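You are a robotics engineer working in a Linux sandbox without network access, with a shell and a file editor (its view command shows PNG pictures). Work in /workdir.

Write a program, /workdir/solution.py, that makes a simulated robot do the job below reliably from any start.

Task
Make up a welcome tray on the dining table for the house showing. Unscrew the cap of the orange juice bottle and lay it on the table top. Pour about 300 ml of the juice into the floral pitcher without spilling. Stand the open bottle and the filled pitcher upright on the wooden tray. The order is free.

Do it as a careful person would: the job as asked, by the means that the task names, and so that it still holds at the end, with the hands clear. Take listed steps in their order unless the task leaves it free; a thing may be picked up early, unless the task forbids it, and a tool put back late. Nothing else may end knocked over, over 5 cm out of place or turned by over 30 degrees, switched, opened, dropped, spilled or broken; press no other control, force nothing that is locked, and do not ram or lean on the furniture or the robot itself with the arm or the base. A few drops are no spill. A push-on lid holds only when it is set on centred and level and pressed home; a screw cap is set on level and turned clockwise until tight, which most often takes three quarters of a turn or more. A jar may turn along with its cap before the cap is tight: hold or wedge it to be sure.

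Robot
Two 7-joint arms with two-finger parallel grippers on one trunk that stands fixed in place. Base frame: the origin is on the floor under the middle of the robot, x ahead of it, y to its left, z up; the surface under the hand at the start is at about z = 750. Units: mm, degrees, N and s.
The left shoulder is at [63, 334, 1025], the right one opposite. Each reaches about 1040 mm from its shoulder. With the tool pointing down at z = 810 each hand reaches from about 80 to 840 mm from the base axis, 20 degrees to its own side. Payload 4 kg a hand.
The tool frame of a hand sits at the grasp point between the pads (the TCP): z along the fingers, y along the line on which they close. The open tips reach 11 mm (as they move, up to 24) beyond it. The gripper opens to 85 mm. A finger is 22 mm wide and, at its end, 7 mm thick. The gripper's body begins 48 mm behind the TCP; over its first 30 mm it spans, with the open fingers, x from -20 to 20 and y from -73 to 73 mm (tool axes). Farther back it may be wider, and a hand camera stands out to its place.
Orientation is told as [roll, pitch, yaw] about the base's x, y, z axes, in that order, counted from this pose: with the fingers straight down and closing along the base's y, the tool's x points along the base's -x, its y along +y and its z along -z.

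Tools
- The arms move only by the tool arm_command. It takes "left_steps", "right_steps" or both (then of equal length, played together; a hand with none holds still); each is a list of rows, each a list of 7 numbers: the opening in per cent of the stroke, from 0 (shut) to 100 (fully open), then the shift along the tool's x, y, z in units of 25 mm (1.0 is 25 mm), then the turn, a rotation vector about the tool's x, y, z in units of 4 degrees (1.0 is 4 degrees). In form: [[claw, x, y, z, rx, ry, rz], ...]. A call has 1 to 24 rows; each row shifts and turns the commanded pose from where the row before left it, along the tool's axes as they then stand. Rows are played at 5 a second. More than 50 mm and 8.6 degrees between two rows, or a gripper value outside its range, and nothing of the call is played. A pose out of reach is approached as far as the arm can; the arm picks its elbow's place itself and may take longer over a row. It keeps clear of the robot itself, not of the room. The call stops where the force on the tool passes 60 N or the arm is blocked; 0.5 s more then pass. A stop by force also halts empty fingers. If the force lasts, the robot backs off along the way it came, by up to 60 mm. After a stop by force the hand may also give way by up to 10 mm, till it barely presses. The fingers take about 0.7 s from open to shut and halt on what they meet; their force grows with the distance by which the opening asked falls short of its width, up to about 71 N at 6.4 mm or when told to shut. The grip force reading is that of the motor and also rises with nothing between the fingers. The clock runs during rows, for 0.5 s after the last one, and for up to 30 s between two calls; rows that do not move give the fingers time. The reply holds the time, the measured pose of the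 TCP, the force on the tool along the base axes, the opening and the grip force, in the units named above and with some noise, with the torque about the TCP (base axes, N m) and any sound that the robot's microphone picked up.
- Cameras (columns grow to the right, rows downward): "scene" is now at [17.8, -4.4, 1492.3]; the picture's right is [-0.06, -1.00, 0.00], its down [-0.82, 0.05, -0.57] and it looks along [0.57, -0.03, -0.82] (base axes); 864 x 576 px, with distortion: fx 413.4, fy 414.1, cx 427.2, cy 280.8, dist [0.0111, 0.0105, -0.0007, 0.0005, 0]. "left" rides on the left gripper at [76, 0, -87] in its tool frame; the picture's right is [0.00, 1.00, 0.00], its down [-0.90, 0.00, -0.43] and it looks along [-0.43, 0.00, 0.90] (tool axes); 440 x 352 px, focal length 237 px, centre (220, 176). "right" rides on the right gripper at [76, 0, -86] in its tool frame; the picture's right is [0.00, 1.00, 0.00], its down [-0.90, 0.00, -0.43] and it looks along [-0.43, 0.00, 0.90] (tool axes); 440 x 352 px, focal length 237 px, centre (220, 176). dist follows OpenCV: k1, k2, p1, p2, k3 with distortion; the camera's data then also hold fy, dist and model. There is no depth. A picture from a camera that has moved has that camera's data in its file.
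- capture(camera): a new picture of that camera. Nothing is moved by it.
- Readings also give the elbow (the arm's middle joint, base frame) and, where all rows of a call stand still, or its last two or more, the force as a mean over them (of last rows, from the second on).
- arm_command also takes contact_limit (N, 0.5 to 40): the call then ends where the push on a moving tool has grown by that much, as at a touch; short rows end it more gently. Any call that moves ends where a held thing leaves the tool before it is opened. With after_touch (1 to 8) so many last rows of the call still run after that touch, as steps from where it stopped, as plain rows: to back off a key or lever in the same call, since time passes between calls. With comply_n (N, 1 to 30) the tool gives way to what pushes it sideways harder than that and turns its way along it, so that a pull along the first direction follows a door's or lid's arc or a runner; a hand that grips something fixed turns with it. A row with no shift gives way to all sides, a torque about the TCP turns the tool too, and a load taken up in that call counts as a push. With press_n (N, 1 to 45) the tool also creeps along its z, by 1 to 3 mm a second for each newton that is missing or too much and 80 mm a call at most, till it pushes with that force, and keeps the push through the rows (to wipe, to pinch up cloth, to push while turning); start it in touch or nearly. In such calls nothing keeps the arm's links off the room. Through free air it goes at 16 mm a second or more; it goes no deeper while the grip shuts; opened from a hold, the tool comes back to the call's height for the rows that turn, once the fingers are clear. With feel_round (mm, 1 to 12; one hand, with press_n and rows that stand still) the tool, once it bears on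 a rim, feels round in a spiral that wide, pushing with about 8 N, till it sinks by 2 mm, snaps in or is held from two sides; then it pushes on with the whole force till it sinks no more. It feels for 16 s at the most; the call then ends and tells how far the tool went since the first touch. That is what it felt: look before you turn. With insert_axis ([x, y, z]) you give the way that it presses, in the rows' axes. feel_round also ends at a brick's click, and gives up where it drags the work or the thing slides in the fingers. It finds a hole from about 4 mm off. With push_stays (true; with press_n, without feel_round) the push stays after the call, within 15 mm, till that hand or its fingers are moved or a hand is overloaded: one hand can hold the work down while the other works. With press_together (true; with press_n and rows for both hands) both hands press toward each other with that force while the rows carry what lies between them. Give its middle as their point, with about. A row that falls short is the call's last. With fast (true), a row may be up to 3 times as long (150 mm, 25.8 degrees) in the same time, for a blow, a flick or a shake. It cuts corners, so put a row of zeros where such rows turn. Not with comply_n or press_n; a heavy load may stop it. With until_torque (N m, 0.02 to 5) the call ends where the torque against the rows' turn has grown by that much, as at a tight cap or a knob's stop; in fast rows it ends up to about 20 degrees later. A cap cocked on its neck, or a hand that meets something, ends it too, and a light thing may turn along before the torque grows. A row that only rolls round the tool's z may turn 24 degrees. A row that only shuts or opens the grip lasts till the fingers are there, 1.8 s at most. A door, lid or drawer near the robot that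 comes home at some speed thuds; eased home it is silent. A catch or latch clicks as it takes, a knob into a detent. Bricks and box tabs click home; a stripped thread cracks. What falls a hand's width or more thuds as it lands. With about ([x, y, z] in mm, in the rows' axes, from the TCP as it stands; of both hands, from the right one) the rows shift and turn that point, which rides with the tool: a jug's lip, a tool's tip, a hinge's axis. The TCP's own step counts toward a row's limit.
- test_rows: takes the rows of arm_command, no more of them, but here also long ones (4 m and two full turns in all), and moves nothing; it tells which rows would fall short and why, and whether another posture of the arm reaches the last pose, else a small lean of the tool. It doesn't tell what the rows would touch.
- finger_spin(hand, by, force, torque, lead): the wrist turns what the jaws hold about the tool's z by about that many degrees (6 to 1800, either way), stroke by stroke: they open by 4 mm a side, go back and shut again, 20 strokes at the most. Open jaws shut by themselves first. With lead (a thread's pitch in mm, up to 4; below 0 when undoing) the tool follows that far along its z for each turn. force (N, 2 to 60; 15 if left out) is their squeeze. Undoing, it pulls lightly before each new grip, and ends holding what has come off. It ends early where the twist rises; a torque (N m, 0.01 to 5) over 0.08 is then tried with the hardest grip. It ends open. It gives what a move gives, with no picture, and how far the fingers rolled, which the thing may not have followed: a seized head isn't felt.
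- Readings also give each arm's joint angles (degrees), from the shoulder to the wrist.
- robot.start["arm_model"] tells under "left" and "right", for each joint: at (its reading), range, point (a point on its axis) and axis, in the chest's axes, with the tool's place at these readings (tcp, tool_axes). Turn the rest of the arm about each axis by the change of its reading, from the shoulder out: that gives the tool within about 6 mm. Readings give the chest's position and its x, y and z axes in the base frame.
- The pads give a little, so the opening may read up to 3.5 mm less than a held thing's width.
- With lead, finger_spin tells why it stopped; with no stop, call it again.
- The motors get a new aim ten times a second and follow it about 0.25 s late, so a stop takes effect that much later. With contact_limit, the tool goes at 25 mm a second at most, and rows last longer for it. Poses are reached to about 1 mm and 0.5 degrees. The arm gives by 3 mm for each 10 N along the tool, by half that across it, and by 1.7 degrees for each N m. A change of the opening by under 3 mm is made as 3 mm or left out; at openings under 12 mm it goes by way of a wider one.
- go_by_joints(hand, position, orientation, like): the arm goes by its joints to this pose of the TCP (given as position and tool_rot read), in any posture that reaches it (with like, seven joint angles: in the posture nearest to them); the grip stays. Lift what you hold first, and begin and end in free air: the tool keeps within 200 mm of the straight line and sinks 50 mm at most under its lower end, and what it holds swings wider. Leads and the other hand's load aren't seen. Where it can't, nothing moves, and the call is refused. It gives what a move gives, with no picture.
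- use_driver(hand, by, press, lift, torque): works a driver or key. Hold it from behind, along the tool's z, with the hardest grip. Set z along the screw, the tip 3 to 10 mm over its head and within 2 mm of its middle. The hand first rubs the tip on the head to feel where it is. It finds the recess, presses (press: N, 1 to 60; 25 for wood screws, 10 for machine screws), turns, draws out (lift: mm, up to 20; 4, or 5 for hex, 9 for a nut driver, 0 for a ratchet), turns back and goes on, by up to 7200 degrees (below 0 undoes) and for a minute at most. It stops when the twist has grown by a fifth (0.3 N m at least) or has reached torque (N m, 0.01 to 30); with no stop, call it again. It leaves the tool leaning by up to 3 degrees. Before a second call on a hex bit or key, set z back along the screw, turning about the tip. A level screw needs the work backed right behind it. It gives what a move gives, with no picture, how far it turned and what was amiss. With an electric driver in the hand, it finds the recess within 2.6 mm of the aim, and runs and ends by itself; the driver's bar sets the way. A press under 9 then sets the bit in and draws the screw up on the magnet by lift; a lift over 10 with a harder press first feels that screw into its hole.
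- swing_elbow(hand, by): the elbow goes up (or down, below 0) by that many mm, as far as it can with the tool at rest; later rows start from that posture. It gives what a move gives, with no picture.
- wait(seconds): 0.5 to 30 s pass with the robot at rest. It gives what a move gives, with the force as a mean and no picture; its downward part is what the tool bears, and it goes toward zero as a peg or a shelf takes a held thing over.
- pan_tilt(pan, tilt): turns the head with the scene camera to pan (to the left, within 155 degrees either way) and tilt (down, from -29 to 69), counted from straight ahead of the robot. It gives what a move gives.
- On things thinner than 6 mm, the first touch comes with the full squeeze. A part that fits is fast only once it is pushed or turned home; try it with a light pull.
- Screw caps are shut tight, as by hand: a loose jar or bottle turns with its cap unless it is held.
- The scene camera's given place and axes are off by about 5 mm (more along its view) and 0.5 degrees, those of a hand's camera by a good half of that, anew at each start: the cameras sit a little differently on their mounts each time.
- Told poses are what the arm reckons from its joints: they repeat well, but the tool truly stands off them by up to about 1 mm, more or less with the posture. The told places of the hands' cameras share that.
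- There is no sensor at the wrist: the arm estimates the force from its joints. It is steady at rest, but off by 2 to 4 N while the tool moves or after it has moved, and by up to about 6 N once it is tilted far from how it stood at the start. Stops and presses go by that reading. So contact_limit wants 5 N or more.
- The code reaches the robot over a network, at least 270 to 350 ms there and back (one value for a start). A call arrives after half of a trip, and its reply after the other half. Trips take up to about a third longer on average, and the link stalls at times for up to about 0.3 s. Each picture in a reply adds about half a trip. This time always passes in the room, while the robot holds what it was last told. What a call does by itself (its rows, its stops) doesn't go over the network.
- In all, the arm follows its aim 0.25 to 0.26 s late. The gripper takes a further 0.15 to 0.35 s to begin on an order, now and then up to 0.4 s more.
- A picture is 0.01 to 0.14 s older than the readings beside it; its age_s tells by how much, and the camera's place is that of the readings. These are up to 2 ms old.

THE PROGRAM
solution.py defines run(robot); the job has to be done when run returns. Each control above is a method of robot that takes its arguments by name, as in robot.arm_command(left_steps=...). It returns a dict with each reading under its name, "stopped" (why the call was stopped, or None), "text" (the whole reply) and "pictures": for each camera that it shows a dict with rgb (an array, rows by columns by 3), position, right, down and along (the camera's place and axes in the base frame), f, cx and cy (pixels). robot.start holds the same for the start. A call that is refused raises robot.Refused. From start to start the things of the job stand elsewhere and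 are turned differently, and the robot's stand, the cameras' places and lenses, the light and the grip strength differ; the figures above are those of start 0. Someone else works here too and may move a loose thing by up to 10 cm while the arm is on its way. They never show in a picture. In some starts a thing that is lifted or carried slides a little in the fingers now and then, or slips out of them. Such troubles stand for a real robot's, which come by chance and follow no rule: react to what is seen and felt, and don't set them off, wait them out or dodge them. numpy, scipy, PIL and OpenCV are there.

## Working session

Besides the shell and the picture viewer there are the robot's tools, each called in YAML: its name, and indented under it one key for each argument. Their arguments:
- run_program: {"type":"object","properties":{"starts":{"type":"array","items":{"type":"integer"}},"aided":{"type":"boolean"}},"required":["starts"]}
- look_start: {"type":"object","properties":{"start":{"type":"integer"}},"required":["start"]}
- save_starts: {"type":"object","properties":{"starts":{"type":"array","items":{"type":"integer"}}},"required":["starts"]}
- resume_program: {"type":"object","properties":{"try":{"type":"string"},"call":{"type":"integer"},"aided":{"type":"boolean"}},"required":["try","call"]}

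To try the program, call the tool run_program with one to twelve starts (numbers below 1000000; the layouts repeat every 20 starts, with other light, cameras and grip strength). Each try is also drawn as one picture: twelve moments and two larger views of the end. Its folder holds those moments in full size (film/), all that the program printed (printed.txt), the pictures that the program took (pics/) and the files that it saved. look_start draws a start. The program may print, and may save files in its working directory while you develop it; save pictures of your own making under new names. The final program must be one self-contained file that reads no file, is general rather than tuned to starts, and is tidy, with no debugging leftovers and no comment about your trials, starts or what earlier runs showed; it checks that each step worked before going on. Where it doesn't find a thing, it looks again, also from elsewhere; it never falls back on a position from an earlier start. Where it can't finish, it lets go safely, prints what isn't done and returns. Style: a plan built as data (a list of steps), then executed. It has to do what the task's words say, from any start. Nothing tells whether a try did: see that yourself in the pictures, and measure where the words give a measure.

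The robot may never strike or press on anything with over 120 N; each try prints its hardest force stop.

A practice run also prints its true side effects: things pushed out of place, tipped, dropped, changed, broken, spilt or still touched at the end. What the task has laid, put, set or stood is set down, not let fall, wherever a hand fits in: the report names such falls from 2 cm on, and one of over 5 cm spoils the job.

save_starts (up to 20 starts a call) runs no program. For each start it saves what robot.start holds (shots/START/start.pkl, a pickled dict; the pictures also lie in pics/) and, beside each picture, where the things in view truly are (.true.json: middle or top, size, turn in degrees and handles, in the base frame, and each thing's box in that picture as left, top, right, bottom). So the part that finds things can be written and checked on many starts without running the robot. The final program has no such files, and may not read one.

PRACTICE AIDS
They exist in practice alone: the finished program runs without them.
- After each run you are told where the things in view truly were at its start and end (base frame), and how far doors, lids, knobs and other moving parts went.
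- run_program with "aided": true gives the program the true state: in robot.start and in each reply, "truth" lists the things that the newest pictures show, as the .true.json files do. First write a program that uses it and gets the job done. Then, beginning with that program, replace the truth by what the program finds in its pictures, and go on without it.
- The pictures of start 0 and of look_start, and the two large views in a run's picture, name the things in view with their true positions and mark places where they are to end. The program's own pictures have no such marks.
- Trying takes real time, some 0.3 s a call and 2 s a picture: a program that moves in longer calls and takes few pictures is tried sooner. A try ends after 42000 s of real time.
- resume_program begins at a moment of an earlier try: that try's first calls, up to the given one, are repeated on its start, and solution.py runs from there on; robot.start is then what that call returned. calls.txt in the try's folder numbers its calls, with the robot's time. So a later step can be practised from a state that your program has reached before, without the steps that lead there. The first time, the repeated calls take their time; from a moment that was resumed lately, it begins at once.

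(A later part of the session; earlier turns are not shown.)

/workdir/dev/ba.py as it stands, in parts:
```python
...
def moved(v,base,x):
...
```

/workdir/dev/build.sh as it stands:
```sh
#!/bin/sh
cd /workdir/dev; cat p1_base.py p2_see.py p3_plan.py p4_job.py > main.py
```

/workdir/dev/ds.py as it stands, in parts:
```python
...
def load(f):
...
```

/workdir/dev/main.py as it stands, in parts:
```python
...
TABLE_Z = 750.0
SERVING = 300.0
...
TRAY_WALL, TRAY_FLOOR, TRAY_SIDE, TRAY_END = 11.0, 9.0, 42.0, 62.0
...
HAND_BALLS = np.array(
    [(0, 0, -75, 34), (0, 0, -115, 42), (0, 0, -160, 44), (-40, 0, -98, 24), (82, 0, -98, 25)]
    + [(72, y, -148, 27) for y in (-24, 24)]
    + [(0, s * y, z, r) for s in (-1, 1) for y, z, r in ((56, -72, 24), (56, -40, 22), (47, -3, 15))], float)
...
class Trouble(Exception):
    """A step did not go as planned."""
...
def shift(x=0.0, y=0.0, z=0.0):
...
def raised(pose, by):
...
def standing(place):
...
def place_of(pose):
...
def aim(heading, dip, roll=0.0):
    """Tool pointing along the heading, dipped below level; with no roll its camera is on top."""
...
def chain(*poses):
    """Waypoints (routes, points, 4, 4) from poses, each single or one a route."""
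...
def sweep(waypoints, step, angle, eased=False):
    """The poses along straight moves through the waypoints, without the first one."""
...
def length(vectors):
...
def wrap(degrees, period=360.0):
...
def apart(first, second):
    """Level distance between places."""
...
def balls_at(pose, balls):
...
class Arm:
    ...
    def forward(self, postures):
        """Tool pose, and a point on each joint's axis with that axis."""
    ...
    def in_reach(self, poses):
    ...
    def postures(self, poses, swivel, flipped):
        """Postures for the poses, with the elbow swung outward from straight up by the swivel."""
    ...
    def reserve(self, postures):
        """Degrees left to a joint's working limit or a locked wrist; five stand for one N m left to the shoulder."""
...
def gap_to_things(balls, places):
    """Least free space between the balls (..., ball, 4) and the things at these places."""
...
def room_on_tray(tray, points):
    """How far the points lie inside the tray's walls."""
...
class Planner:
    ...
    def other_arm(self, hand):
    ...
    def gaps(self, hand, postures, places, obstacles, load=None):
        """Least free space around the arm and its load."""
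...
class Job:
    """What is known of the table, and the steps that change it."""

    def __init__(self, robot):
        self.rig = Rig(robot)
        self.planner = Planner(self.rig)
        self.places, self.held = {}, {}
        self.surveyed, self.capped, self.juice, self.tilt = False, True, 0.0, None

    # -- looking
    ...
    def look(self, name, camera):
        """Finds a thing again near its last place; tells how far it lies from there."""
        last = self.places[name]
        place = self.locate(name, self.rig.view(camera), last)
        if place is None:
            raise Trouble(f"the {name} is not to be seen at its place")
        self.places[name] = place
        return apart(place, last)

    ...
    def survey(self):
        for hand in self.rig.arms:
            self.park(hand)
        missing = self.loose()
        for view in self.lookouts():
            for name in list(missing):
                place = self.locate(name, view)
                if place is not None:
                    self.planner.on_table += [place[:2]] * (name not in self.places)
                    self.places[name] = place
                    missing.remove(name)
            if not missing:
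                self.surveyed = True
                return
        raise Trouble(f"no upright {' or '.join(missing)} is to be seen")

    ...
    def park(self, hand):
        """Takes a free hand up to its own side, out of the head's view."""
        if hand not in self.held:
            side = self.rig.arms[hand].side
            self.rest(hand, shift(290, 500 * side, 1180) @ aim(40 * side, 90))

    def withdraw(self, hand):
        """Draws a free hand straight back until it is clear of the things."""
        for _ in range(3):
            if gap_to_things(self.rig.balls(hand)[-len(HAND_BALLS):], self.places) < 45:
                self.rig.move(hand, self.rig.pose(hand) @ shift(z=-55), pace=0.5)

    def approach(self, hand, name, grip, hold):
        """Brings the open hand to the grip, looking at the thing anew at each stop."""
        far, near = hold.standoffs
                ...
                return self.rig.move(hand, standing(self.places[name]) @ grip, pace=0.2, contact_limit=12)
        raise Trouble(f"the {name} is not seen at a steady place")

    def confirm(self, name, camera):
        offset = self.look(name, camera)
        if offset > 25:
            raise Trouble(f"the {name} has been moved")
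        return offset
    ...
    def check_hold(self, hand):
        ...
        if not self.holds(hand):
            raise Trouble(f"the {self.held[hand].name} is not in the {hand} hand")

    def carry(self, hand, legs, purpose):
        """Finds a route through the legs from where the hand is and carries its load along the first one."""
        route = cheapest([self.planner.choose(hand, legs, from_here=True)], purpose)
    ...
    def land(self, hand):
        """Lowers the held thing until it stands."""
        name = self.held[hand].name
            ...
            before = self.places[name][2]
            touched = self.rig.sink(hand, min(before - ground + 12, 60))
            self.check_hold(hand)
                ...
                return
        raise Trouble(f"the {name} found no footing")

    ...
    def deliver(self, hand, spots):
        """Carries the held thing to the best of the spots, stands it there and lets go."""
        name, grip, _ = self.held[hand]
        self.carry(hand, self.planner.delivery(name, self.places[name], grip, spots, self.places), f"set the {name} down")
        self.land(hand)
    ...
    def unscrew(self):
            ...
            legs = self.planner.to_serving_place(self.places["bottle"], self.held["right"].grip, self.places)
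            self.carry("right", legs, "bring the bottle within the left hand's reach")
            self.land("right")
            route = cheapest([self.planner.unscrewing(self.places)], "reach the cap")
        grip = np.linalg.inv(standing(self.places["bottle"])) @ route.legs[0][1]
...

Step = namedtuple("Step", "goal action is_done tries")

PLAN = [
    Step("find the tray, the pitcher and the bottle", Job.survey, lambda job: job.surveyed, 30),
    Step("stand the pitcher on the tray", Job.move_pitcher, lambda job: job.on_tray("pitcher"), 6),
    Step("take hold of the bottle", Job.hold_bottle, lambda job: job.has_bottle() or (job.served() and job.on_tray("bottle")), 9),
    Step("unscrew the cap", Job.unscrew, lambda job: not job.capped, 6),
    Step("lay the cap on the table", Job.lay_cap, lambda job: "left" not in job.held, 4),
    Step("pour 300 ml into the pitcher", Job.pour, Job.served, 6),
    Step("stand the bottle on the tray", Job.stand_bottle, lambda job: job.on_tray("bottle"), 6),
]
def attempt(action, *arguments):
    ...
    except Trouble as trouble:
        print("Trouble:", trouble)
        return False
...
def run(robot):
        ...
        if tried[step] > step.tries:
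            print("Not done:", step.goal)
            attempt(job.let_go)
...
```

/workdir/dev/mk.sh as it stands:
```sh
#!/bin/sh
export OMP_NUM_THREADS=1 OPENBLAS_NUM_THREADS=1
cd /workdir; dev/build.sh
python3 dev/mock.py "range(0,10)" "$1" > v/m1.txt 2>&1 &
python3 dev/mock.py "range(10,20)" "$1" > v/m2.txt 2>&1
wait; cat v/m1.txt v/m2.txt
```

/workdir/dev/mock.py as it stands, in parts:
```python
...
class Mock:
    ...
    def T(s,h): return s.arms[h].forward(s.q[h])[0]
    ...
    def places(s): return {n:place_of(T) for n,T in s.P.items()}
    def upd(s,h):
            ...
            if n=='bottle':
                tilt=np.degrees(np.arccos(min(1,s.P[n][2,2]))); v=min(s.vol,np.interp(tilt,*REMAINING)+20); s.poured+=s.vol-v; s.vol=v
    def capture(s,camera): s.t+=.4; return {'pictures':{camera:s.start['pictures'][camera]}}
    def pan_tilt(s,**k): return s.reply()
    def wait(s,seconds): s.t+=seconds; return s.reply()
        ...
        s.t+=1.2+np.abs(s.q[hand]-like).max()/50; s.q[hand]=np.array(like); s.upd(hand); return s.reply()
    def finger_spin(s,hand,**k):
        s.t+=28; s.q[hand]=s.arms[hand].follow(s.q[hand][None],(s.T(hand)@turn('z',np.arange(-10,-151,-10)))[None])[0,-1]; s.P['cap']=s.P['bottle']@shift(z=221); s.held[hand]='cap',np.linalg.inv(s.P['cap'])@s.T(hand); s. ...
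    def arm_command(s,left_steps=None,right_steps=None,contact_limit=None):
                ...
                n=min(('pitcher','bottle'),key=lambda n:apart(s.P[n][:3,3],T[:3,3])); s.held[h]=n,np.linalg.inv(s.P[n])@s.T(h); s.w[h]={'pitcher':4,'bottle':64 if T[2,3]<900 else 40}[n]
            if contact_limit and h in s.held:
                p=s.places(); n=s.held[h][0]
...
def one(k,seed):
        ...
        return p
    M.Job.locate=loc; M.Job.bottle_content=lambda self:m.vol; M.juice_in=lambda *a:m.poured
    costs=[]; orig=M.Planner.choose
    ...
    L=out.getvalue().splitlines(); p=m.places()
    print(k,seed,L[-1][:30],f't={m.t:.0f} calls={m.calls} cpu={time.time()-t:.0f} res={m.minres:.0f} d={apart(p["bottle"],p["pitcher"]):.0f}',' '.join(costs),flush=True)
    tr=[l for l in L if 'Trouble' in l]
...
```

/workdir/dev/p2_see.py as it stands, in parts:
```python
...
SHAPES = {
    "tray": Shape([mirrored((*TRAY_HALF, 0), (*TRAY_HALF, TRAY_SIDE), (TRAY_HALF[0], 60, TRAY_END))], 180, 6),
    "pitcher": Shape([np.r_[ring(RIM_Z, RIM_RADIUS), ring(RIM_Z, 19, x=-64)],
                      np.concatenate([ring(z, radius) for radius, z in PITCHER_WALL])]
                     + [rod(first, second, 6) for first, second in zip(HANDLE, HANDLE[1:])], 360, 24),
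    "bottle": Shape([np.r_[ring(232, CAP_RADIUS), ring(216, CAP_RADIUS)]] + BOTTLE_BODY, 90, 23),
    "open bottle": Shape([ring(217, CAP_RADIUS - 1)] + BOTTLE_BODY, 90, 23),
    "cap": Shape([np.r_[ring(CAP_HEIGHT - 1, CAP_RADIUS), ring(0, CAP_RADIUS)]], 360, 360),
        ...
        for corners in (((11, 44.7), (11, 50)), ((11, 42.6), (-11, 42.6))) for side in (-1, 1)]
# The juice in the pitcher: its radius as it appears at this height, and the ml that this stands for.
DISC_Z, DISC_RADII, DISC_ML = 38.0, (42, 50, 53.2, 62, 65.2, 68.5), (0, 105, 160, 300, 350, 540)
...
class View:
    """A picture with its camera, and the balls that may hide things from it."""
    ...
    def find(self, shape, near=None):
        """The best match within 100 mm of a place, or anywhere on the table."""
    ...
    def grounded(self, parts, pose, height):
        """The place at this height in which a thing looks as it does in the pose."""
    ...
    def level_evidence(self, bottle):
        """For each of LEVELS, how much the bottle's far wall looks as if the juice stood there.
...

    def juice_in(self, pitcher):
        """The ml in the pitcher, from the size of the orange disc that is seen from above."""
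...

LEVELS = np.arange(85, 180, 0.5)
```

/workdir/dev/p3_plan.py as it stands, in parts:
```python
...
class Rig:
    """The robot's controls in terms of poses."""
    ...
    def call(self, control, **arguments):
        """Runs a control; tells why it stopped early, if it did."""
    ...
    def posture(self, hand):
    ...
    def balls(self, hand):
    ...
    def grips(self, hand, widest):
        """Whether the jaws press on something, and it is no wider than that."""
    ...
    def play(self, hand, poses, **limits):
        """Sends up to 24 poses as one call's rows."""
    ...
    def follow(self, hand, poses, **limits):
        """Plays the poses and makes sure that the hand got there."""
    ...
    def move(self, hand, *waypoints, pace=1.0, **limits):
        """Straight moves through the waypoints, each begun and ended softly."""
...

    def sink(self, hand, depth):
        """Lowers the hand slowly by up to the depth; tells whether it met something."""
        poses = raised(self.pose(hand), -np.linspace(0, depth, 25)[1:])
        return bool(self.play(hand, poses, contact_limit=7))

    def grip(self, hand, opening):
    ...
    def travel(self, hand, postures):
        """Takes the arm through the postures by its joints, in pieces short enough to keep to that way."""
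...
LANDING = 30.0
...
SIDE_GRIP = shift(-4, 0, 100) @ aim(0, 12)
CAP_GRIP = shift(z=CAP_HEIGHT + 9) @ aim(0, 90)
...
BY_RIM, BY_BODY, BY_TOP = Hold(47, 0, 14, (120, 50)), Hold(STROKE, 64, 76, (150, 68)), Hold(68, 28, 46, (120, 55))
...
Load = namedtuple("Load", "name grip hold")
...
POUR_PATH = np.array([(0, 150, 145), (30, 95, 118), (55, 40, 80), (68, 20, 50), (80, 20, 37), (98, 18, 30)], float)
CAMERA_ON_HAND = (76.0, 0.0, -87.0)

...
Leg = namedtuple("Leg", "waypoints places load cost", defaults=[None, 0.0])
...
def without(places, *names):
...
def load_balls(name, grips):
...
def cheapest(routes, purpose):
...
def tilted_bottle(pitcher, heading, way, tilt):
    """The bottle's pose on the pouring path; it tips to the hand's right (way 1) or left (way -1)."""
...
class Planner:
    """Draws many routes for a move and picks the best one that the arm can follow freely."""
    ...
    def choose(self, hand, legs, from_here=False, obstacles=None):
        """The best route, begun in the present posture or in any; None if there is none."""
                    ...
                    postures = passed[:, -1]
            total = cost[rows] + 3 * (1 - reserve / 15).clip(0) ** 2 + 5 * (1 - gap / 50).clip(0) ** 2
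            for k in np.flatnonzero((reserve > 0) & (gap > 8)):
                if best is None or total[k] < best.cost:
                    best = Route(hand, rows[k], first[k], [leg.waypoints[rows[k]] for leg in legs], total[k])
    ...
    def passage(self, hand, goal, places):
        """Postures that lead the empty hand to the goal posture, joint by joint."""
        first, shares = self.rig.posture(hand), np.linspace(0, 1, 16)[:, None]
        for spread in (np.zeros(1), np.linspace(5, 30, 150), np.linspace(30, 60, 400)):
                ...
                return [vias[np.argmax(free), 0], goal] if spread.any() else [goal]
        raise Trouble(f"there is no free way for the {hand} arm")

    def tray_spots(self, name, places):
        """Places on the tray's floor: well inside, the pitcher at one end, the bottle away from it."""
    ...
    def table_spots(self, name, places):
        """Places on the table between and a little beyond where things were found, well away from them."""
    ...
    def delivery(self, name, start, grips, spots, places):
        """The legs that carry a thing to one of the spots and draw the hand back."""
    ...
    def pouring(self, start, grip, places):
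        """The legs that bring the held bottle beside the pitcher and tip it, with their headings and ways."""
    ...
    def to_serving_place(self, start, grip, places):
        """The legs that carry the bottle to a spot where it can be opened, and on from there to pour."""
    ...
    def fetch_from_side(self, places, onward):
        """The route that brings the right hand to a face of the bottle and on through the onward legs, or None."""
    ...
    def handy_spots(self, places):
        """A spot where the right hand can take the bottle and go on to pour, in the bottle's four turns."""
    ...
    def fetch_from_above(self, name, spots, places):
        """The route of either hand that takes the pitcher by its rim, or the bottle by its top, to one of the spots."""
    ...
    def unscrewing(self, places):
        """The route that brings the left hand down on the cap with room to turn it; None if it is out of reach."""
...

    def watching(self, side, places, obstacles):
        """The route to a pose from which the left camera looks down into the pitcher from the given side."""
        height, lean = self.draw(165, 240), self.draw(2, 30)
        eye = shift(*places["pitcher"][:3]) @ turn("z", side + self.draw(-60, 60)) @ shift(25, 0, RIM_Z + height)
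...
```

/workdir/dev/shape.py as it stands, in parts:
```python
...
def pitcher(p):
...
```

View /workdir/v/a.png

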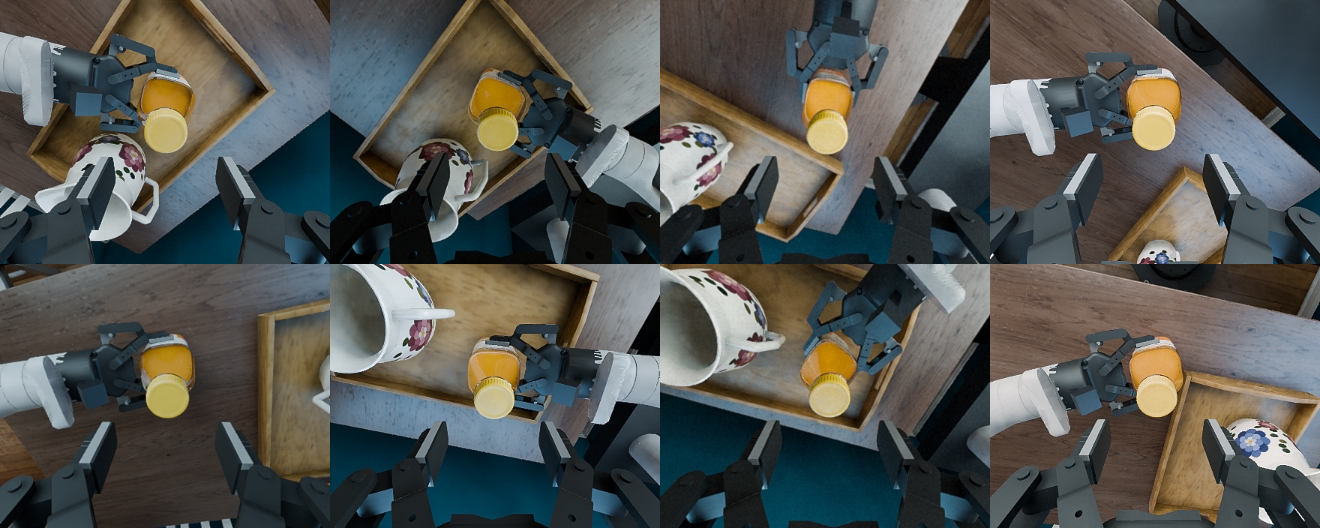

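View /workdir/v/b.png

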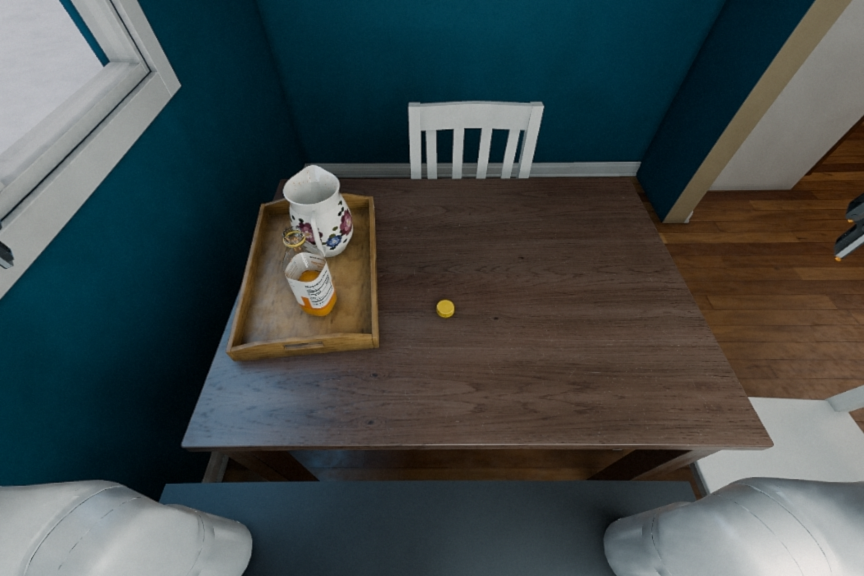

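```bash
cd /workdir; cp dev/p4_job.py dev/p4_old.txt; cat > dev/p4_job.py <<'E'


# ---------------------------------------------------------------- the job

# Scores from which a match counts: near a thing's last place, and anywhere.
SEEN_NEAR, SEEN_ANYWHERE = 0.40, 0.55
# A thing that is seen this far from its last place has been moved.
MOVED = 35.0


class Job:
    """What is known of the table, and the steps that change it."""

    def __init__(self, robot):
        self.rig = Rig(robot)
        self.planner = Planner(self.rig)
        self.places, self.held = {}, {}
        self.surveyed, self.capped, self.cap_laid, self.shifted = False, True, False, False
        self.juice, self.to_keep = 0.0, None

    # -- looking

    def ground(self, name, place):
        return TABLE_Z + TRAY_FLOOR * (name != "tray" and "tray" in self.places and room_on_tray(self.places["tray"], place) > 0)

    def locate(self, name, view, near=None):
        """The place of an upright thing, near the given one or anywhere; None if the view doesn't show it."""
        shape = SHAPES["open bottle" if name == "bottle" and not self.capped else name]
        score, pose, _ = view.find(shape, near)
        if score < (SEEN_ANYWHERE if near is None else SEEN_NEAR):
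            return None
        place = view.grounded(shape.parts, pose, self.ground(name, view.grounded(shape.parts, pose, TABLE_Z)))
        if near is not None:
            place[3] = near[3] + wrap(place[3] - near[3], shape.period)
        return place

    def confirm(self, name, view, may_be_hidden=False):
        """Finds a thing again at its last place; tells how far it lies from there."""
        last = self.places[name]
        place = self.locate(name, view, last)
        if place is None and not may_be_hidden:
            raise Trouble(f"the {name} is not to be seen at its place")
        self.places[name] = last if place is None else place
        if apart(self.places[name], last) > MOVED:
            raise Trouble(f"the {name} has been moved")
        return apart(self.places[name], last)

    def spot(self, name, view):
        """Notes the place of a thing if the view shows it."""
        place = self.locate(name, view, self.places[name]) if name in self.places else None
        if place is None and not self.held:
            place = self.locate(name, view)
        if place is not None:
            self.planner.on_table += [place[:2]] * (name not in self.places)
            self.places[name] = place
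        return place is not None

    def lookouts(self):
        """Views of the table: from the head, turned several ways, then from the hands if they are free."""
        for pan, tilt in ((0, 52), (22, 50), (-22, 50)):
            self.rig.call("pan_tilt", pan=pan, tilt=tilt)
            yield self.rig.view("scene")
        for hand, arm in self.rig.arms.items():
            for side in () if self.held else (230, -30):
                self.rest(hand, shift(430, side * arm.side, 1170) @ aim(0, 100))
                yield self.rig.view(hand)
            self.park(hand)

    def holder(self, name):
        return next((hand for hand, load in self.held.items() if load.name == name), None)

    def has_bottle(self):
        return "right" in self.held and self.held["right"].hold is BY_BODY

    def served(self):
        return self.juice > SERVING - 35

    def on_tray(self, name):
        stands = {"tray", name} <= set(self.places) and not self.holder(name)
        return stands and room_on_tray(self.places["tray"], self.places[name]) > 20

    # -- moving

    def go_to(self, hand, posture):
        self.rig.travel(hand, self.planner.passage(hand, posture, self.places))

    def rest(self, hand, pose):
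        self.go_to(hand, self.rig.arms[hand].postures(pose[None], np.array([10.0]), False)[0])

    def park(self, hand):
        """Takes a free hand up to its own side, out of the head's view."""
        side = self.rig.arms[hand].side
        pose = shift(290, 500 * side, 1180) @ aim(40 * side, 90)
        if hand not in self.held and length((pose - self.rig.pose(hand))[:3, 3]) > 20:
            self.rest(hand, pose)

    def withdraw(self, hand):
        """Draws a free hand straight back until it is clear of the things."""
        for _ in range(3):
            if gap_to_things(self.rig.balls(hand)[-len(HAND_BALLS):], self.places) < 45:
                self.rig.move(hand, self.rig.pose(hand) @ shift(z=-55), pace=0.5)

    def approach(self, hand, name, hold, posture, grasp):
        """Brings the open hand from the posture to the grasp, looking at the thing anew at each stop."""
        grip, (far, near) = np.linalg.inv(standing(self.places[name])) @ grasp, hold.standoffs
        self.rig.grip(hand, hold.opening)
        self.go_to(hand, posture)
        self.confirm(name, self.rig.view(hand))
        for stop, standoff in enumerate((far, near, near, near, near)):
            self.rig.move(hand, standing(self.places[name]) @ grip @ shift(z=-standoff), pace=0.7)
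            if self.confirm(name, self.rig.view(hand)) < 2.5 and stop > 1:
                self.rig.move(hand, standing(self.places[name]) @ grip, pace=0.2, contact_limit=12)
                return grip
        raise Trouble(f"the {name} is not seen at a steady place")

    def take(self, name, hold, route):
        grip = self.approach(route.hand, name, hold, route.posture, route.legs[0][-1])
        self.held[route.hand] = Load(name, grip, hold)
        self.rig.grip(route.hand, hold.squeeze)
        self.check_hold(route.hand)

    def holds(self, hand):
        """Notes where the hand's load is by now; tells whether it is still held."""
        name, grip, hold = self.held[hand]
        self.places[name] = place_of(self.rig.pose(hand) @ np.linalg.inv(grip))
        return self.rig.grips(hand, hold.widest)

    def check_hold(self, hand):
        if not self.holds(hand):
            raise Trouble(f"the {self.held[hand].name} is not in the {hand} hand")

    def carry(self, hand, legs, purpose):
        """Finds a route through the legs from where the hand is and carries its load along the first one."""
        route = cheapest([self.planner.choose(hand, legs, from_here=True)], purpose)
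        for waypoint in route.legs[0][1:]:
            self.rig.move(hand, waypoint, pace=0.6)
            self.check_hold(hand)
        return route

    def land(self, hand):
        """Lowers the held thing until it stands."""
        name = self.held[hand].name
        self.confirm("tray", self.rig.view("scene"), may_be_hidden=True)
        ground = self.ground(name, self.places[name])
        for _ in range(4):
            before = self.places[name][2]
            touched = self.rig.sink(hand, min(before - ground + 12, 60))
            self.check_hold(hand)
            height = self.places[name][2] - ground
            if touched and (height < 5 or (height < LANDING and before - self.places[name][2] < 2.5)):
                self.places[name][2] = ground
                self.held[hand] = self.held[hand]._replace(grip=np.linalg.inv(standing(self.places[name])) @ self.rig.pose(hand))
                return
        raise Trouble(f"the {name} found no footing")

    def release(self, hand):
        self.surveyed = False
        self.rig.grip(hand, self.held.pop(hand).hold.opening)
        self.withdraw(hand)

    def deliver(self, hand, spots):
        """Carries the held thing to the best of the spots, stands it there and lets go."""
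        self.check_hold(hand)
        name, grip, _ = self.held[hand]
        self.carry(hand, self.planner.delivery(name, self.places[name], grip, spots, self.places), f"set the {name} down")
        self.land(hand)
        self.release(hand)

    def tip(self, tipped, tilt):
        """Tips the bottle to the tilt, ever more slowly, lets it run out to there and rights it again."""
        try:
            self.rig.follow("right", tipped(np.r_[np.arange(0, 60, 3), np.arange(60, tilt - 6, 1.5), np.arange(tilt - 6, tilt, 0.5), tilt]))
            self.rig.call("wait", seconds=5)
        finally:
            tilt = np.degrees(np.arccos(np.clip(self.rig.pose("right")[2, :3] @ self.held["right"].grip[2, :3], -1, 1)))
            self.rig.follow("right", tipped(np.r_[np.arange(tilt, 60, -2), np.arange(min(tilt, 60), 0, -3), 0]))

    # -- the steps

    def survey(self):
        """Finds the things that stand by themselves. While an arm with a load may hide them, last places stand in."""
        for hand in self.rig.arms:
            self.park(hand)
        missing = [name for name in ("tray", "pitcher", "bottle") if not self.holder(name)]
        for view in self.lookouts():
            missing = [name for name in missing if not self.spot(name, view)]
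            if not missing:
                break
        if missing and not self.held:
            raise Trouble(f"no upright {' or '.join(missing)} is to be seen")
        self.surveyed = True

    def move_pitcher(self):
        spots = self.planner.tray_spots("pitcher", self.places)
        if not self.holder("pitcher"):
            self.take("pitcher", BY_RIM, self.planner.fetch_from_above("pitcher", spots, self.places))
        self.deliver(self.holder("pitcher"), spots)

    def hold_bottle(self):
        """Takes the bottle by its body and reads its level; where the right hand can't, first moves it by its top."""
        def onward(start):
            if self.capped and not self.planner.unscrewing(self.places):
                return self.planner.to_serving_place(start, SIDE_GRIP, self.places)
            return self.planner.pouring(start, SIDE_GRIP, self.places)[0]

        route = not self.holder("bottle") and self.planner.fetch_from_side(self.places, onward)
        if route and (route.cost < 7 or self.shifted):
            self.places["bottle"] = place_of(route.legs[0][-1] @ np.linalg.inv(SIDE_GRIP))
            self.take("bottle", BY_BODY, route)
            if self.to_keep is None:
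                self.to_keep = self.rig.view("right").juice_in_bottle(standing(self.places["bottle"])) - SERVING
            return
        spots = self.planner.handy_spots(self.places)
        if not self.holder("bottle"):
            self.take("bottle", BY_TOP, self.planner.fetch_from_above("bottle", spots, self.places))
        self.deliver(self.holder("bottle"), spots)
        self.shifted = True

    def unscrew(self):
        self.check_hold("right")
        bottle = self.places["bottle"]
        route = bottle[2] < self.ground("bottle", bottle) + 4 and self.planner.unscrewing(self.places)
        if not route:
            legs = self.planner.to_serving_place(bottle, self.held["right"].grip, self.places)
            self.carry("right", legs, "bring the bottle within the left hand's reach")
            self.land("right")
            route = cheapest([self.planner.unscrewing(self.places)], "reach the cap")
        self.approach("left", "bottle", BY_TOP, route.posture, route.legs[0][1])
        for _ in range(3):
            if self.rig.call("finger_spin", hand="left", by=-900, force=40, torque=3, lead=-3):
                break
        self.held["left"] = Load("cap", CAP_GRIP, BY_TOP)
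        self.rig.grip("left", BY_TOP.squeeze)
        if self.rig.slide("left", 20) and self.holds("left"):
            self.release("left")
            raise Trouble("the cap is still on")
        self.capped = False
        self.rig.move("left", raised(self.rig.pose("left"), 60), pace=0.5)
        self.check_hold("left")

    def lay_cap(self):
        if not self.holder("cap"):
            raise Trouble("the cap is lost")
        route = self.planner.onto_cap(self.planner.table_spots("cap", self.places), self.places)
        self.go_to("left", route.posture)
        self.rig.move("left", raised(route.legs[0][-1], LANDING), pace=0.6)
        self.check_hold("left")
        self.land("left")
        self.release("left")
        self.confirm("cap", self.rig.view("left"))
        self.cap_laid = True

    def pour(self):
        """Pours down to what the bottle is to keep, checks the amount in the pitcher and tops it up if need be."""
        self.check_hold("right")
        grip = self.held["right"].grip
        legs, choices = self.planner.pouring(self.places["bottle"], grip, self.places)
        route = self.carry("right", legs, "pour")
        heading, way = choices[route.draw]
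        self.go_to("left", self.planner.watching(heading - 90 * way, route.legs[1], grip, self.places).posture)
        self.confirm("pitcher", self.rig.view("left"))
        for _ in range(3):
            self.tip(lambda tilts: tilted_bottle(self.places["pitcher"], heading, way, tilts) @ grip,
                     np.interp(self.to_keep, KEPT_ML, KEPT_AT_TILT))
            self.check_hold("right")
            self.juice = self.rig.view("left").juice_in_pitcher(self.places["pitcher"])
            if self.served():
                return self.park("left")
            self.to_keep -= min(SERVING - self.juice, 100)
        raise Trouble(f"only {self.juice:.0f} ml are seen in the pitcher")

    def stand_bottle(self):
        self.deliver("right", self.planner.tray_spots("bottle", self.places))

    # -- after a trouble

    def recover(self, hand):
        """Frees a hand that has no load, or has lost it, and has the table looked over again."""
        self.surveyed = False
        if hand not in self.held:
            self.withdraw(hand)
        elif not self.holds(hand):
            self.release(hand)

    def let_go(self, hand):
        """Sets down what a hand still holds and takes the hand clear."""
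        if hand in self.held and not attempt(self.deliver, hand, self.planner.table_spots(self.held[hand].name, self.places)):
            self.land(hand)
            self.release(hand)
        self.park(hand)


Step = namedtuple("Step", "goal action is_done")

# The first step that is not done comes next, so whatever a trouble undoes is done again.
PLAN = [
    Step("find the tray, the pitcher and the bottle", Job.survey, lambda job: job.surveyed),
    Step("stand the pitcher on the tray", Job.move_pitcher, lambda job: job.on_tray("pitcher")),
    Step("take hold of the bottle", Job.hold_bottle, lambda job: job.has_bottle() or (job.served() and job.on_tray("bottle"))),
    Step("unscrew the cap", Job.unscrew, lambda job: not job.capped),
    Step("lay the cap on the table", Job.lay_cap, lambda job: job.cap_laid),
    Step("pour 300 ml into the pitcher", Job.pour, Job.served),
    Step("stand the bottle on the tray", Job.stand_bottle, lambda job: job.on_tray("bottle")),
]
MOST_STEPS, MOST_FAILURES = 50, 5


def attempt(action, *arguments):
    try:
        action(*arguments)
    except Trouble as trouble:
        print("Trouble:", trouble)
        return False
    return True


def run(robot):
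    job, failures = Job(robot), Counter()
    for _ in range(MOST_STEPS):
        step = next((step for step in PLAN if not step.is_done(job)), None)
        if step is None or failures[step] == MOST_FAILURES:
            break
        print("Next:", step.goal)
        if not attempt(step.action, job):
            failures[step] += 1
            for hand in job.rig.arms:
                attempt(job.recover, hand)
    undone = [step.goal for step in PLAN if not step.is_done(job)]
    for hand in job.rig.arms:
        attempt(job.let_go, hand)
    print("Not done: " + "; ".join(undone) if undone else f"Done, with about {job.juice:.0f} ml in the pitcher.")
E
python3 - <<'E'
import re
p='/workdir/dev/p2_see.py'; s=open(p).read()
s=s.replace('''

LEVELS = np.arange(85, 180, 0.5)
''','')
s=s.replace('''# The juice in the pitcher: its radius''','''# The juice in the bottle: the levels at which it may stand, and the ml below them.
LEVELS = np.arange(85, 180, 0.5)
LEVEL_ML = np.interp(LEVELS, (0, 150, 165, 180), (0, 720, 785, 832))
# The juice in the pitcher: its radius''')
s=s.replace('''    def juice_in(self, pitcher):''','''    def juice_in_bottle(self, bottle):
        """The ml in the bottle. In doubt the higher level counts, since too short a pour can be made up."""
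        evidence = self.level_evidence(bottle)
        return LEVEL_ML[np.argmax(evidence + LEVELS / 300)]

    def juice_in_pitcher(self, pitcher):''')
open(p,'w').write(s.rstrip('\n')+'\n')
p='/workdir/dev/p3_plan.py'; s=open(p).read()
s=s.replace('''    def sink(self, hand, depth):
        """Lowers the hand slowly by up to the depth; tells whether it met something."""
        poses = raised(self.pose(hand), -np.linspace(0, depth, 25)[1:])
        return bool(self.play(hand, poses, contact_limit=7))
''','''    def feel(self, hand, rise, force):
        """Raises or lowers the hand slowly; tells whether it was stopped, as by meeting that force."""
        return bool(self.play(hand, raised(self.pose(hand), np.linspace(0, rise, 25)[1:]), contact_limit=force))
''')
s=s.replace('''CAMERA_ON_HAND =''','''# The ml that stay in the bottle at a tilt.
KEPT_ML, KEPT_AT_TILT = (150, 202, 254, 295, 326, 377, 408, 441, 515, 600), (95.3, 93.2, 91.2, 89.5, 88.4, 86.8, 85.7, 84.6, 82.4, 79.6)
CAMERA_ON_HAND =''')
s=s.replace('''    def watching(self, side, places, obstacles):
        """The route to a pose from which the left camera looks down into the pitcher from the given side."""
''','''    def onto_cap(self, spots, places):
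        """The route that brings the left hand down to where it holds the cap at one of the spots."""
        grasp = standing(spots[0]) @ CAP_GRIP
        leg = Leg(chain(raised(grasp, BY_TOP.standoffs[0]), grasp), without(places, "cap"), cost=spots[1])
        return cheapest([self.choose("left", [leg])], "reach down to the table with the cap")

    def watching(self, side, pour, grip, places):
        """The route to a pose from which the left camera looks into the pitcher from that side, clear of the pour."""
        right, path = self.rig.arms["right"], sweep(pour[None], 45, 14)
        swept = right.balls(right.follow(self.rig.posture("right")[None], path)), balls_at(path, load_balls("bottle", grip))
        obstacles = np.concatenate([balls.reshape(-1, 4) for balls in swept])
''')
open(p,'w').write(s)
p='/workdir/dev/p4_job.py'; s=open(p).read()
s=s.replace('self.rig.sink(hand, min(before - ground + 12, 60))','self.rig.feel(hand, max(ground - 12 - before, -60), 7)').replace('self.rig.slide("left", 20)','self.rig.feel("left", 20, 15)')
open(p,'w').write(s)
p='/workdir/dev/mock.py'; s=open(p).read()
s=s.replace("np.interp(tilt,*REMAINING)+20","np.interp(-tilt,-np.array(KEPT_AT_TILT),KEPT_ML,right=900)")
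s=s.replace("M.Job.bottle_content=lambda self:m.vol; M.juice_in=lambda *a:m.poured","M.View.juice_in_bottle=lambda *a:m.vol; M.View.juice_in_pitcher=lambda *a:m.poured; M.Rig.view=lambda *a:M.View.__new__(M.View); M.Rig.mount_error=lambda *a:np.zeros(3)")
s=s.replace("if contact_limit and h in s.held:","if contact_limit and h in s.held and r[3]*T[2,2]<0:")
s=s.replace("""d={apart(p["bottle"],p["pitcher"]):.0f}'""","""d={apart(p["bottle"],p["pitcher"]):.0f} room={room_on_tray(p["tray"],p["pitcher"]):.0f},{room_on_tray(p["tray"],p["bottle"]):.0f}'""")
s=s.replace("L[-1][:30]","L[-1][:22]")
open(p,'w').write(s)
E
time dev/mk.sh "[0]" | cut -c1-190
```

```text
0 0 Done, with about 300 m t=210 calls=84 cpu=3 res=10 d=200 room=121,109 l1.3/0.2s r2.6/0.1s l1.1/0.1s l-/0.0s r4.2/0.2s l-/0.0s r3.3/0.5s l0.0/0.0s l3.0/0.1s r1.9/0.4s l2.0/0.0s r0.8/0.0s
1 0 Done, with about 300 m t=216 calls=90 cpu=4 res=-4 d=211 room=110,110 l2.2/0.1s r4.9/0.1s l1.9/0.2s l-/0.0s r2.5/0.1s l-/0.0s r1.8/0.2s l0.0/0.0s l2.9/0.1s l2.9/0.1s r0.7/0.3s l4.9/0.0s 
     ['Trouble: there is no free way for the left arm'] 
2 0 Done, with about 300 m t=225 calls=92 cpu=3 res=-5 d=200 room=124,116 l0.9/0.1s r2.7/0.1s l0.9/0.1s l-/0.0s r5.9/0.2s l-/0.0s r4.5/0.6s l0.0/0.0s l2.9/0.1s r2.8/0.3s l1.7/0.0s r1.2/0.2s
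3 0 Done, with about 300 m t=235 calls=98 cpu=4 res=7 d=237 room=129,81 l2.0/0.1s r2.9/0.1s l1.2/0.1s l0.0/0.0s r-/0.2s r4.0/0.3s l0.5/0.1s r3.2/0.2s l0.5/0.1s l0.0/0.0s r2.2/0.3s l0.0/0.0s 
4 0 Done, with about 300 m t=202 calls=82 cpu=3 res=8 d=202 room=110,108 l2.3/0.1s r9.1/0.0s l1.9/0.1s l0.0/0.0s r3.3/0.3s l0.0/0.0s l2.9/0.1s r2.8/0.4s l5.4/0.0s r1.4/0.2s
5 0 Done, with about 300 m t=214 calls=86 cpu=3 res=8 d=214 room=112,95 l1.3/0.1s r3.4/0.1s l1.0/0.1s l0.0/0.0s r3.1/0.2s l0.0/0.0s l2.9/0.1s r3.0/0.5s l1.7/0.0s r2.0/0.4s
6 0 Done, with about 300 m t=249 calls=108 cpu=5 res=1 d=232 room=122,80 l3.1/0.2s r3.1/0.1s r2.6/0.1s l-/0.0s r-/0.0s r3.1/0.1s l0.7/0.1s r0.6/0.1s r0.3/0.0s l0.0/0.0s r1.1/0.3s l0.0/0.0s l
     ['Trouble: there is no free way for the left arm', 'Trouble: there is no free way for the left arm'] 
7 0 Done, with about 300 m t=230 calls=91 cpu=3 res=-2 d=210 room=122,106 l0.7/0.1s r2.5/0.1s l0.6/0.1s l-/0.0s r5.7/0.1s l-/0.0s r3.9/0.4s l0.3/0.0s l2.9/0.1s r1.7/0.3s l5.3/0.0s r1.4/0.2s
8 0 Done, with about 300 m t=221 calls=87 cpu=3 res=-5 d=212 room=128,100 l0.7/0.1s r2.5/0.1s l0.5/0.1s l-/0.0s r7.0/0.1s l-/0.0s r3.5/0.2s l0.1/0.0s l2.9/0.0s r1.0/0.3s l1.8/0.0s r1.9/0.3s
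9 0 Done, with about 300 m t=197 calls=77 cpu=2 res=10 d=220 room=99,84 l3.5/0.1s r2.8/0.1s r2.6/0.1s l0.0/0.0s r0.9/0.1s l0.0/0.0s l3.4/0.0s r0.9/0.2s l1.8/0.0s r2.2/0.3s
10 0 Done, with about 300 m t=210 calls=83 cpu=4 res=-5 d=238 room=97,85 l3.3/0.5s r5.5/0.4s l3.7/0.5s l1.0/0.1s r1.5/0.4s l1.0/0.1s l2.9/0.1s r1.5/0.5s l1.7/0.0s r1.5/0.3s
11 0 Done, with about 300 m t=221 calls=96 cpu=3 res=10 d=200 room=124,116 l2.3/0.1s r2.9/0.1s l0.8/0.1s l0.0/0.0s r-/0.1s r3.3/0.2s l0.6/0.1s r1.9/0.1s l0.6/0.1s l0.0/0.0s r1.6/0.2s l0.0/0.
12 0 Done, with about 300 m t=209 calls=89 cpu=4 res=6 d=200 room=128,110 l0.7/0.1s r2.8/0.1s l0.6/0.1s l-/0.0s r5.3/0.1s l-/0.0s r2.1/0.2s l0.0/0.0s l2.9/0.0s l2.9/0.0s l2.9/0.0s l2.9/0.0s 
     ['Trouble: there is no free way for the left arm', 'Trouble: there is no free way for the left arm'] 
13 0 Done, with about 300 m t=232 calls=99 cpu=3 res=4 d=191 room=95,65 l2.6/0.1s r6.2/0.0s l2.2/0.1s l0.4/0.1s r-/0.0s r2.9/0.1s l0.5/0.1s r0.6/0.1s l0.5/0.1s l0.1/0.0s r1.9/0.4s l0.1/0.0s 
14 0 Done, with about 300 m t=246 calls=103 cpu=4 res=-20 d=200 room=100,110 l2.9/0.1s r2.8/0.1s r2.6/0.1s l-/0.0s r26.6/0.2s r6.1/0.1s l0.9/0.1s r0.5/0.0s r0.5/0.1s l0.3/0.2s r3.1/0.3s l0.3
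15 0 Done, with about 300 m t=197 calls=81 cpu=3 res=-13 d=200 room=123,109 l0.6/0.1s r3.1/0.1s l0.6/0.1s l0.0/0.0s r1.6/0.3s l0.0/0.0s l3.3/0.1s r1.6/0.4s l4.7/0.0s r0.9/0.1s
16 0 Done, with about 300 m t=241 calls=105 cpu=4 res=-2 d=197 room=122,114 l2.3/0.1s r1.4/0.1s r1.2/0.1s l-/0.0s r-/0.0s r2.8/0.1s l2.5/0.2s r1.1/0.1s r0.7/0.1s l0.0/0.0s r1.6/0.2s l0.0/0.0
     ['Trouble: there is no free way for the left arm', 'Trouble: there is no free way for the left arm'] 
17 0 Done, with about 300 m t=241 calls=101 cpu=3 res=1 d=201 room=119,115 l1.3/0.1s r7.1/0.1s l1.0/0.1s l0.0/0.0s r-/0.1s r3.2/0.2s l0.4/0.0s r0.8/0.2s l0.4/0.0s l0.0/0.0s r1.8/0.3s l0.0/0.
18 0 Done, with about 300 m t=219 calls=90 cpu=3 res=-6 d=197 room=128,113 l1.8/0.1s r3.1/0.1s l1.7/0.2s l-/0.0s r4.5/0.1s l-/0.0s r3.2/0.4s l0.1/0.0s l2.9/0.0s r1.6/0.3s l4.4/0.0s r1.4/0.2s
19 0 Done, with about 300 m t=233 calls=99 cpu=3 res=4 d=200 room=102,106 l3.7/0.1s r4.9/0.1s l2.1/0.1s l0.0/0.0s r-/0.2s r3.7/0.2s l0.4/0.0s r0.4/0.1s l0.4/0.0s l0.0/0.0s r1.9/0.3s l0.0/0.0
real	0m36.112s
user	1m5.483s
sys	0m2.656s
```

```bash
cd /workdir; cat > dev/t13.py <<'E'
import mock
from mock import *
orig=M.Planner.passage
def pas(self,hand,goal,places):
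    try: return orig(self,hand,goal,places)
    except Trouble:
        first=self.rig.posture(hand); path=np.linspace(first,goal,12); g=self.gaps(hand,path,places,self.other_arm(hand))
        print(first,goal,g,self.rig.pose(hand)[:3,3],self.rig.arms[hand].forward(goal)[0][:3,3],file=sys.stderr); raise
M.Planner.passage=pas
for k in (1,12): one(k,0)
E
python3 dev/t13.py 2>&1 | cut -c1-260
```

```text
[  19.7   23.2   18.3   71.2   -7.1   86.7 -104.8] [  21.1   52.9  -60.7   78.9 -133.9  -74.5  -44.1] [ 13.6  43.6  83.3  80.8  99.9 111.7  88.9  49.   -3.2 -42.7 -40.5  32.3] [ 532.5  259.1 1082.5] [401.9 -84.4 894. ]
1 0 Done, with about 300 m t=216 calls=90 cpu=4 res=-4 d=211 room=110,110 l2.2/0.2s r4.9/0.1s l1.9/0.2s l-/0.0s r2.5/0.1s l-/0.0s r1.8/0.2s l0.0/0.0s l2.9/0.0s l2.9/0.1s r0.7/0.3s l4.9/0.0s r0.7/0.1s
[ 31.6  27.6  34.2  67.1 -15.1  89.6 -35.2] [  25.9   56.8  -62.    71.2 -131.1  -78.8 -119.8] [ 13.6  29.3  66.6  54.7  64.4  79.9  54.6   6.7 -46.  -62.5 -50.4  29.6] [ 546.5  222.7 1082.5] [ 404.6 -122.5  894. ]
[ 31.6  27.6  34.2  67.1 -15.1  89.6 -35.2] [  24.4   56.7  -63.7   73.4 -130.1  -78.6   32. ] [ 13.6  25.6  59.5  67.4  74.7  79.7  63.3  28.7 -24.5 -50.5 -55.9  24.5] [ 546.5  222.7 1082.5] [ 400.3 -114.6  894. ]
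[ 31.6  27.6  34.2  67.1 -15.1  89.6 -35.2] [  23.8   52.5  -57.1   76.2 -136.2  -74.1   46.1] [ 13.6  22.5  60.   77.4  89.6  96.5  82.8  46.6 -10.7 -62.9 -52.   29.2] [ 546.5  222.7 1082.5] [404.9 -97.  894. ]
     ['Trouble: there is no free way for the left arm'] 
12 0 Done, with about 300 m t=209 calls=89 cpu=4 res=6 d=200 room=128,110 l0.7/0.1s r2.8/0.1s l0.6/0.1s l-/0.0s r5.3/0.1s l-/0.0s r2.1/0.2s l0.0/0.0s l2.9/0.0s l2.9/0.1s l2.9/0.0s l2.9/0.0s r0.7/0.3s l4.6/0.0s r0.8/0.1s
     ['Trouble: there is no free way for the left arm', 'Trouble: there is no free way for the left arm'] 
```

```bash
cd /workdir; python3 - <<'E'
p='/workdir/dev/p3_plan.py'; s=open(p).read()
old=s[s.index('        first, shares = self.rig.posture(hand), np.linspace(0, 1, 16)'):s.index('        raise Trouble(f"there is no free way for the {hand} arm")')]
new='''        arm, first, shares = self.rig.arms[hand], self.rig.posture(hand), np.linspace(0, 1, 16)[:, None]
        for spread, count, wanted in ((0, 1, 50), (30, 150, 50), (60, 400, 50), (70, 600, 30)):
            vias = (first + goal) / 2 + self.random.normal(0, np.linspace(spread / 4, spread, count)[:, None, None], (count, 1, 7))
            path = np.concatenate([first + (vias - first) * shares, vias + (goal - vias) * shares], 1)
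            gaps, tool = self.gaps(hand, path, places, self.other_arm(hand)), arm.forward(path)[0][..., :3, 3]
            # Near either end less room is asked for, since there may be less.
            needed = np.minimum(*[gaps[0, end] - 3 + length(tool - tool[0, end]) * wanted / 200 for end in (0, -1)])
            free = (gaps >= needed.clip(None, wanted)).all(1) & (arm.reserve(vias[:, 0]) > -5)
            if free.any():
                return [vias[np.argmax(free), 0], goal] if spread else [goal]
'''
s=s.replace(old,new)
s=s.replace('''            total = cost[rows] + 3 * (1 - reserve / 15).clip(0) ** 2 + 5 * (1 - gap / 50).clip(0) ** 2
''','''            total = cost[rows] + 3 * (1 - reserve / 15).clip(0) ** 2 + 5 * (1 - gap / 50).clip(0) ** 2
            total += length((first - self.rig.posture(hand))[:, :6]) / 400
''')
s=s.replace('''        leg = Leg(chain(raised(grasp, BY_TOP.standoffs[0]), grasp), without(places, "cap"), cost=spots[1])
''','''        cost = np.where(self.rig.arms["left"].in_reach(grasp), spots[1], np.inf)
        leg = Leg(chain(raised(grasp, 150), raised(grasp, LANDING)), without(places, "cap"), cost=cost)
''')
s=s.replace('"""The route that brings the left hand down to where it holds the cap at one of the spots."""','"""The route that brings the left hand down to just over where it holds the cap at one of the spots."""')
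open(p,'w').write(s)
p='/workdir/dev/p4_job.py'; s=open(p).read()
s=s.replace('self.rig.move("left", raised(route.legs[0][-1], LANDING), pace=0.6)','self.rig.move("left", route.legs[0][-1], pace=0.6)')
open(p,'w').write(s)
E
time dev/mk.sh "[0,1,2,3]" > v/m.txt; grep -B1 Trouble v/m.txt | cut -c1-220; grep -c Done v/m.txt; grep -o "room=[0-9,]*" v/m.txt | tr '\n' ' '; grep -o " res=[-0-9]*" v/m.txt | tr -d '\n'
```

```text
18 2 Done, with about 300 m t=231 calls=102 cpu=5 res=-5 d=200 room=118,119 l1.2/0.1s r3.6/0.1s l0.7/0.1s l1.1/0.1s r-/0.0s r4.0/0.3s l1.0/0.3s r1.9/0.1s l0.7/0.1s l0.1/0.0s r2.3/0.3s l0.1/0.0s l4.5/0.1s l3.8/0.1s r1.6/0
     ['Trouble: there is no free way for the left arm'] 
--
12 3 Not done: lay the cap  t=192 calls=82 cpu=6 res=10 d=345 room=122,-216 l2.9/0.2s r5.3/0.1s l1.8/0.3s l-/0.0s r9.8/0.1s r4.1/0.3s l1.2/0.1s r1.6/0.1s l0.7/0.1s l0.1/0.0s r2.4/0.2s l0.1/0.0s l-/0.2s l-/0.1s l5.4/0.2s 
     ['Trouble: there is no free way to reach down to the table with the cap', 'Trouble: there is no free way to reach down to the table with the cap'] 
79
room=121,119 room=117,112 room=124,110 room=129,81 room=110,107 room=112,101 room=106,114 room=122,103 room=128,117 room=99,84 room=125,117 room=133,89 room=128,109 room=131,81 room=100,69 room=128,101 room=112,84 room=121,112 room=128,92 room=96,106 room=123,93 room=124,114 room=122,117 room=115,91 room=110,106 room=125,107 room=107,120 room=123,114 room=127,117 room=122,114 room=128,109 room=124,109 room=128,105 room=122,90 room=103,106 room=121,110 room=124,112 room=128,111 room=122,119 room=112,113 room=97,88 room=124,107 room=128,102 room=95,60 room=100,65 room=123,109 room=121,110 room=119,118 room=128,113 room=102,106 room=121,87 room=128,110 room=117,121 room=105,77 room=96,75 room=122,117 room=105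,111 room=124,91 room=122,111 room=96,75 room=111,87 room=123,117 room=123,117 room=96,69 room=118,119 room=127,83 room=116,107 room=113,123 room=118,119 room=102,115 room=111,80 room=128,112 room=122, room=103,69 room=128,111 room=123,110 room=121,113 room=119,119 room=128,111 room=111,111  res=10 res=5 res=7 res=-3 res=6 res=7 res=10 res=8 res=4 res=2 res=8 res=7 res=9 res=10 res=3 res=5 res=1 res=7 res=6 res=5 res=9 res=0 res=10 res=10 res=8 res=5 res=-7 res=8 res=7 res=0 res=5 res=10 res=10 res=5 res=10 res=3 res=1 res=9 res=10 res=-1 res=4 res=10 res=4 res=3 res=3 res=-14 res=-3 res=6 res=-6 res=9 res=-1 res=7 res=4 res=6 res=10 res=7 res=7 res=4 res=5 res=7 res=6 res=-2 res=3 res=4 res=7 res=0 res=8 res=-1 res=-5 res=10 res=6 res=9 res=10 res=8 res=6 res=0 res=-0 res=6 res=8 res=4
real	2m14.472s
user	4m12.378s
sys	0m9.553s
```

```bash
cd /workdir; cat > dev/t13.py <<'E'
import mock
from mock import *
orig=M.Planner.onto_cap
def oc(self,spots,places):
    ok=np.isfinite(spots[1]); print({k:v.round() for k,v in places.items()},ok.mean(),spots[0][ok].min(0),spots[0][ok].max(0),self.rig.reading['right_position'],self.other_arm('left')[:10:2].round(),sep='\n',file=sys.stderr); sys.exit()
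M.Planner.onto_cap=oc
one(12,3)
E
python3 dev/t13.py 2>&1 | cut -c1-260
```

```text
{'tray': array([650., 200., 750.,   0.]), 'pitcher': array([747., 184., 758.,  27.]), 'bottle': array([514., 180., 757., 100.]), 'cap': array([ 514.,  180., 1058.,   79.])}
0.4935
[ 397.1 -221.5  750.  -179.8]
[769.9  -8.3 750.  179.9]
[514.7542381014472, 176.23258041518716, 857.4818140372795]
[[ 285. -201. 1132.   54.]
 [ 396. -134. 1186.   54.]
 [ 464. -129. 1080.   50.]
 [ 532. -124.  975.   50.]
 [ 557.  -71.  911.   48.]]
```

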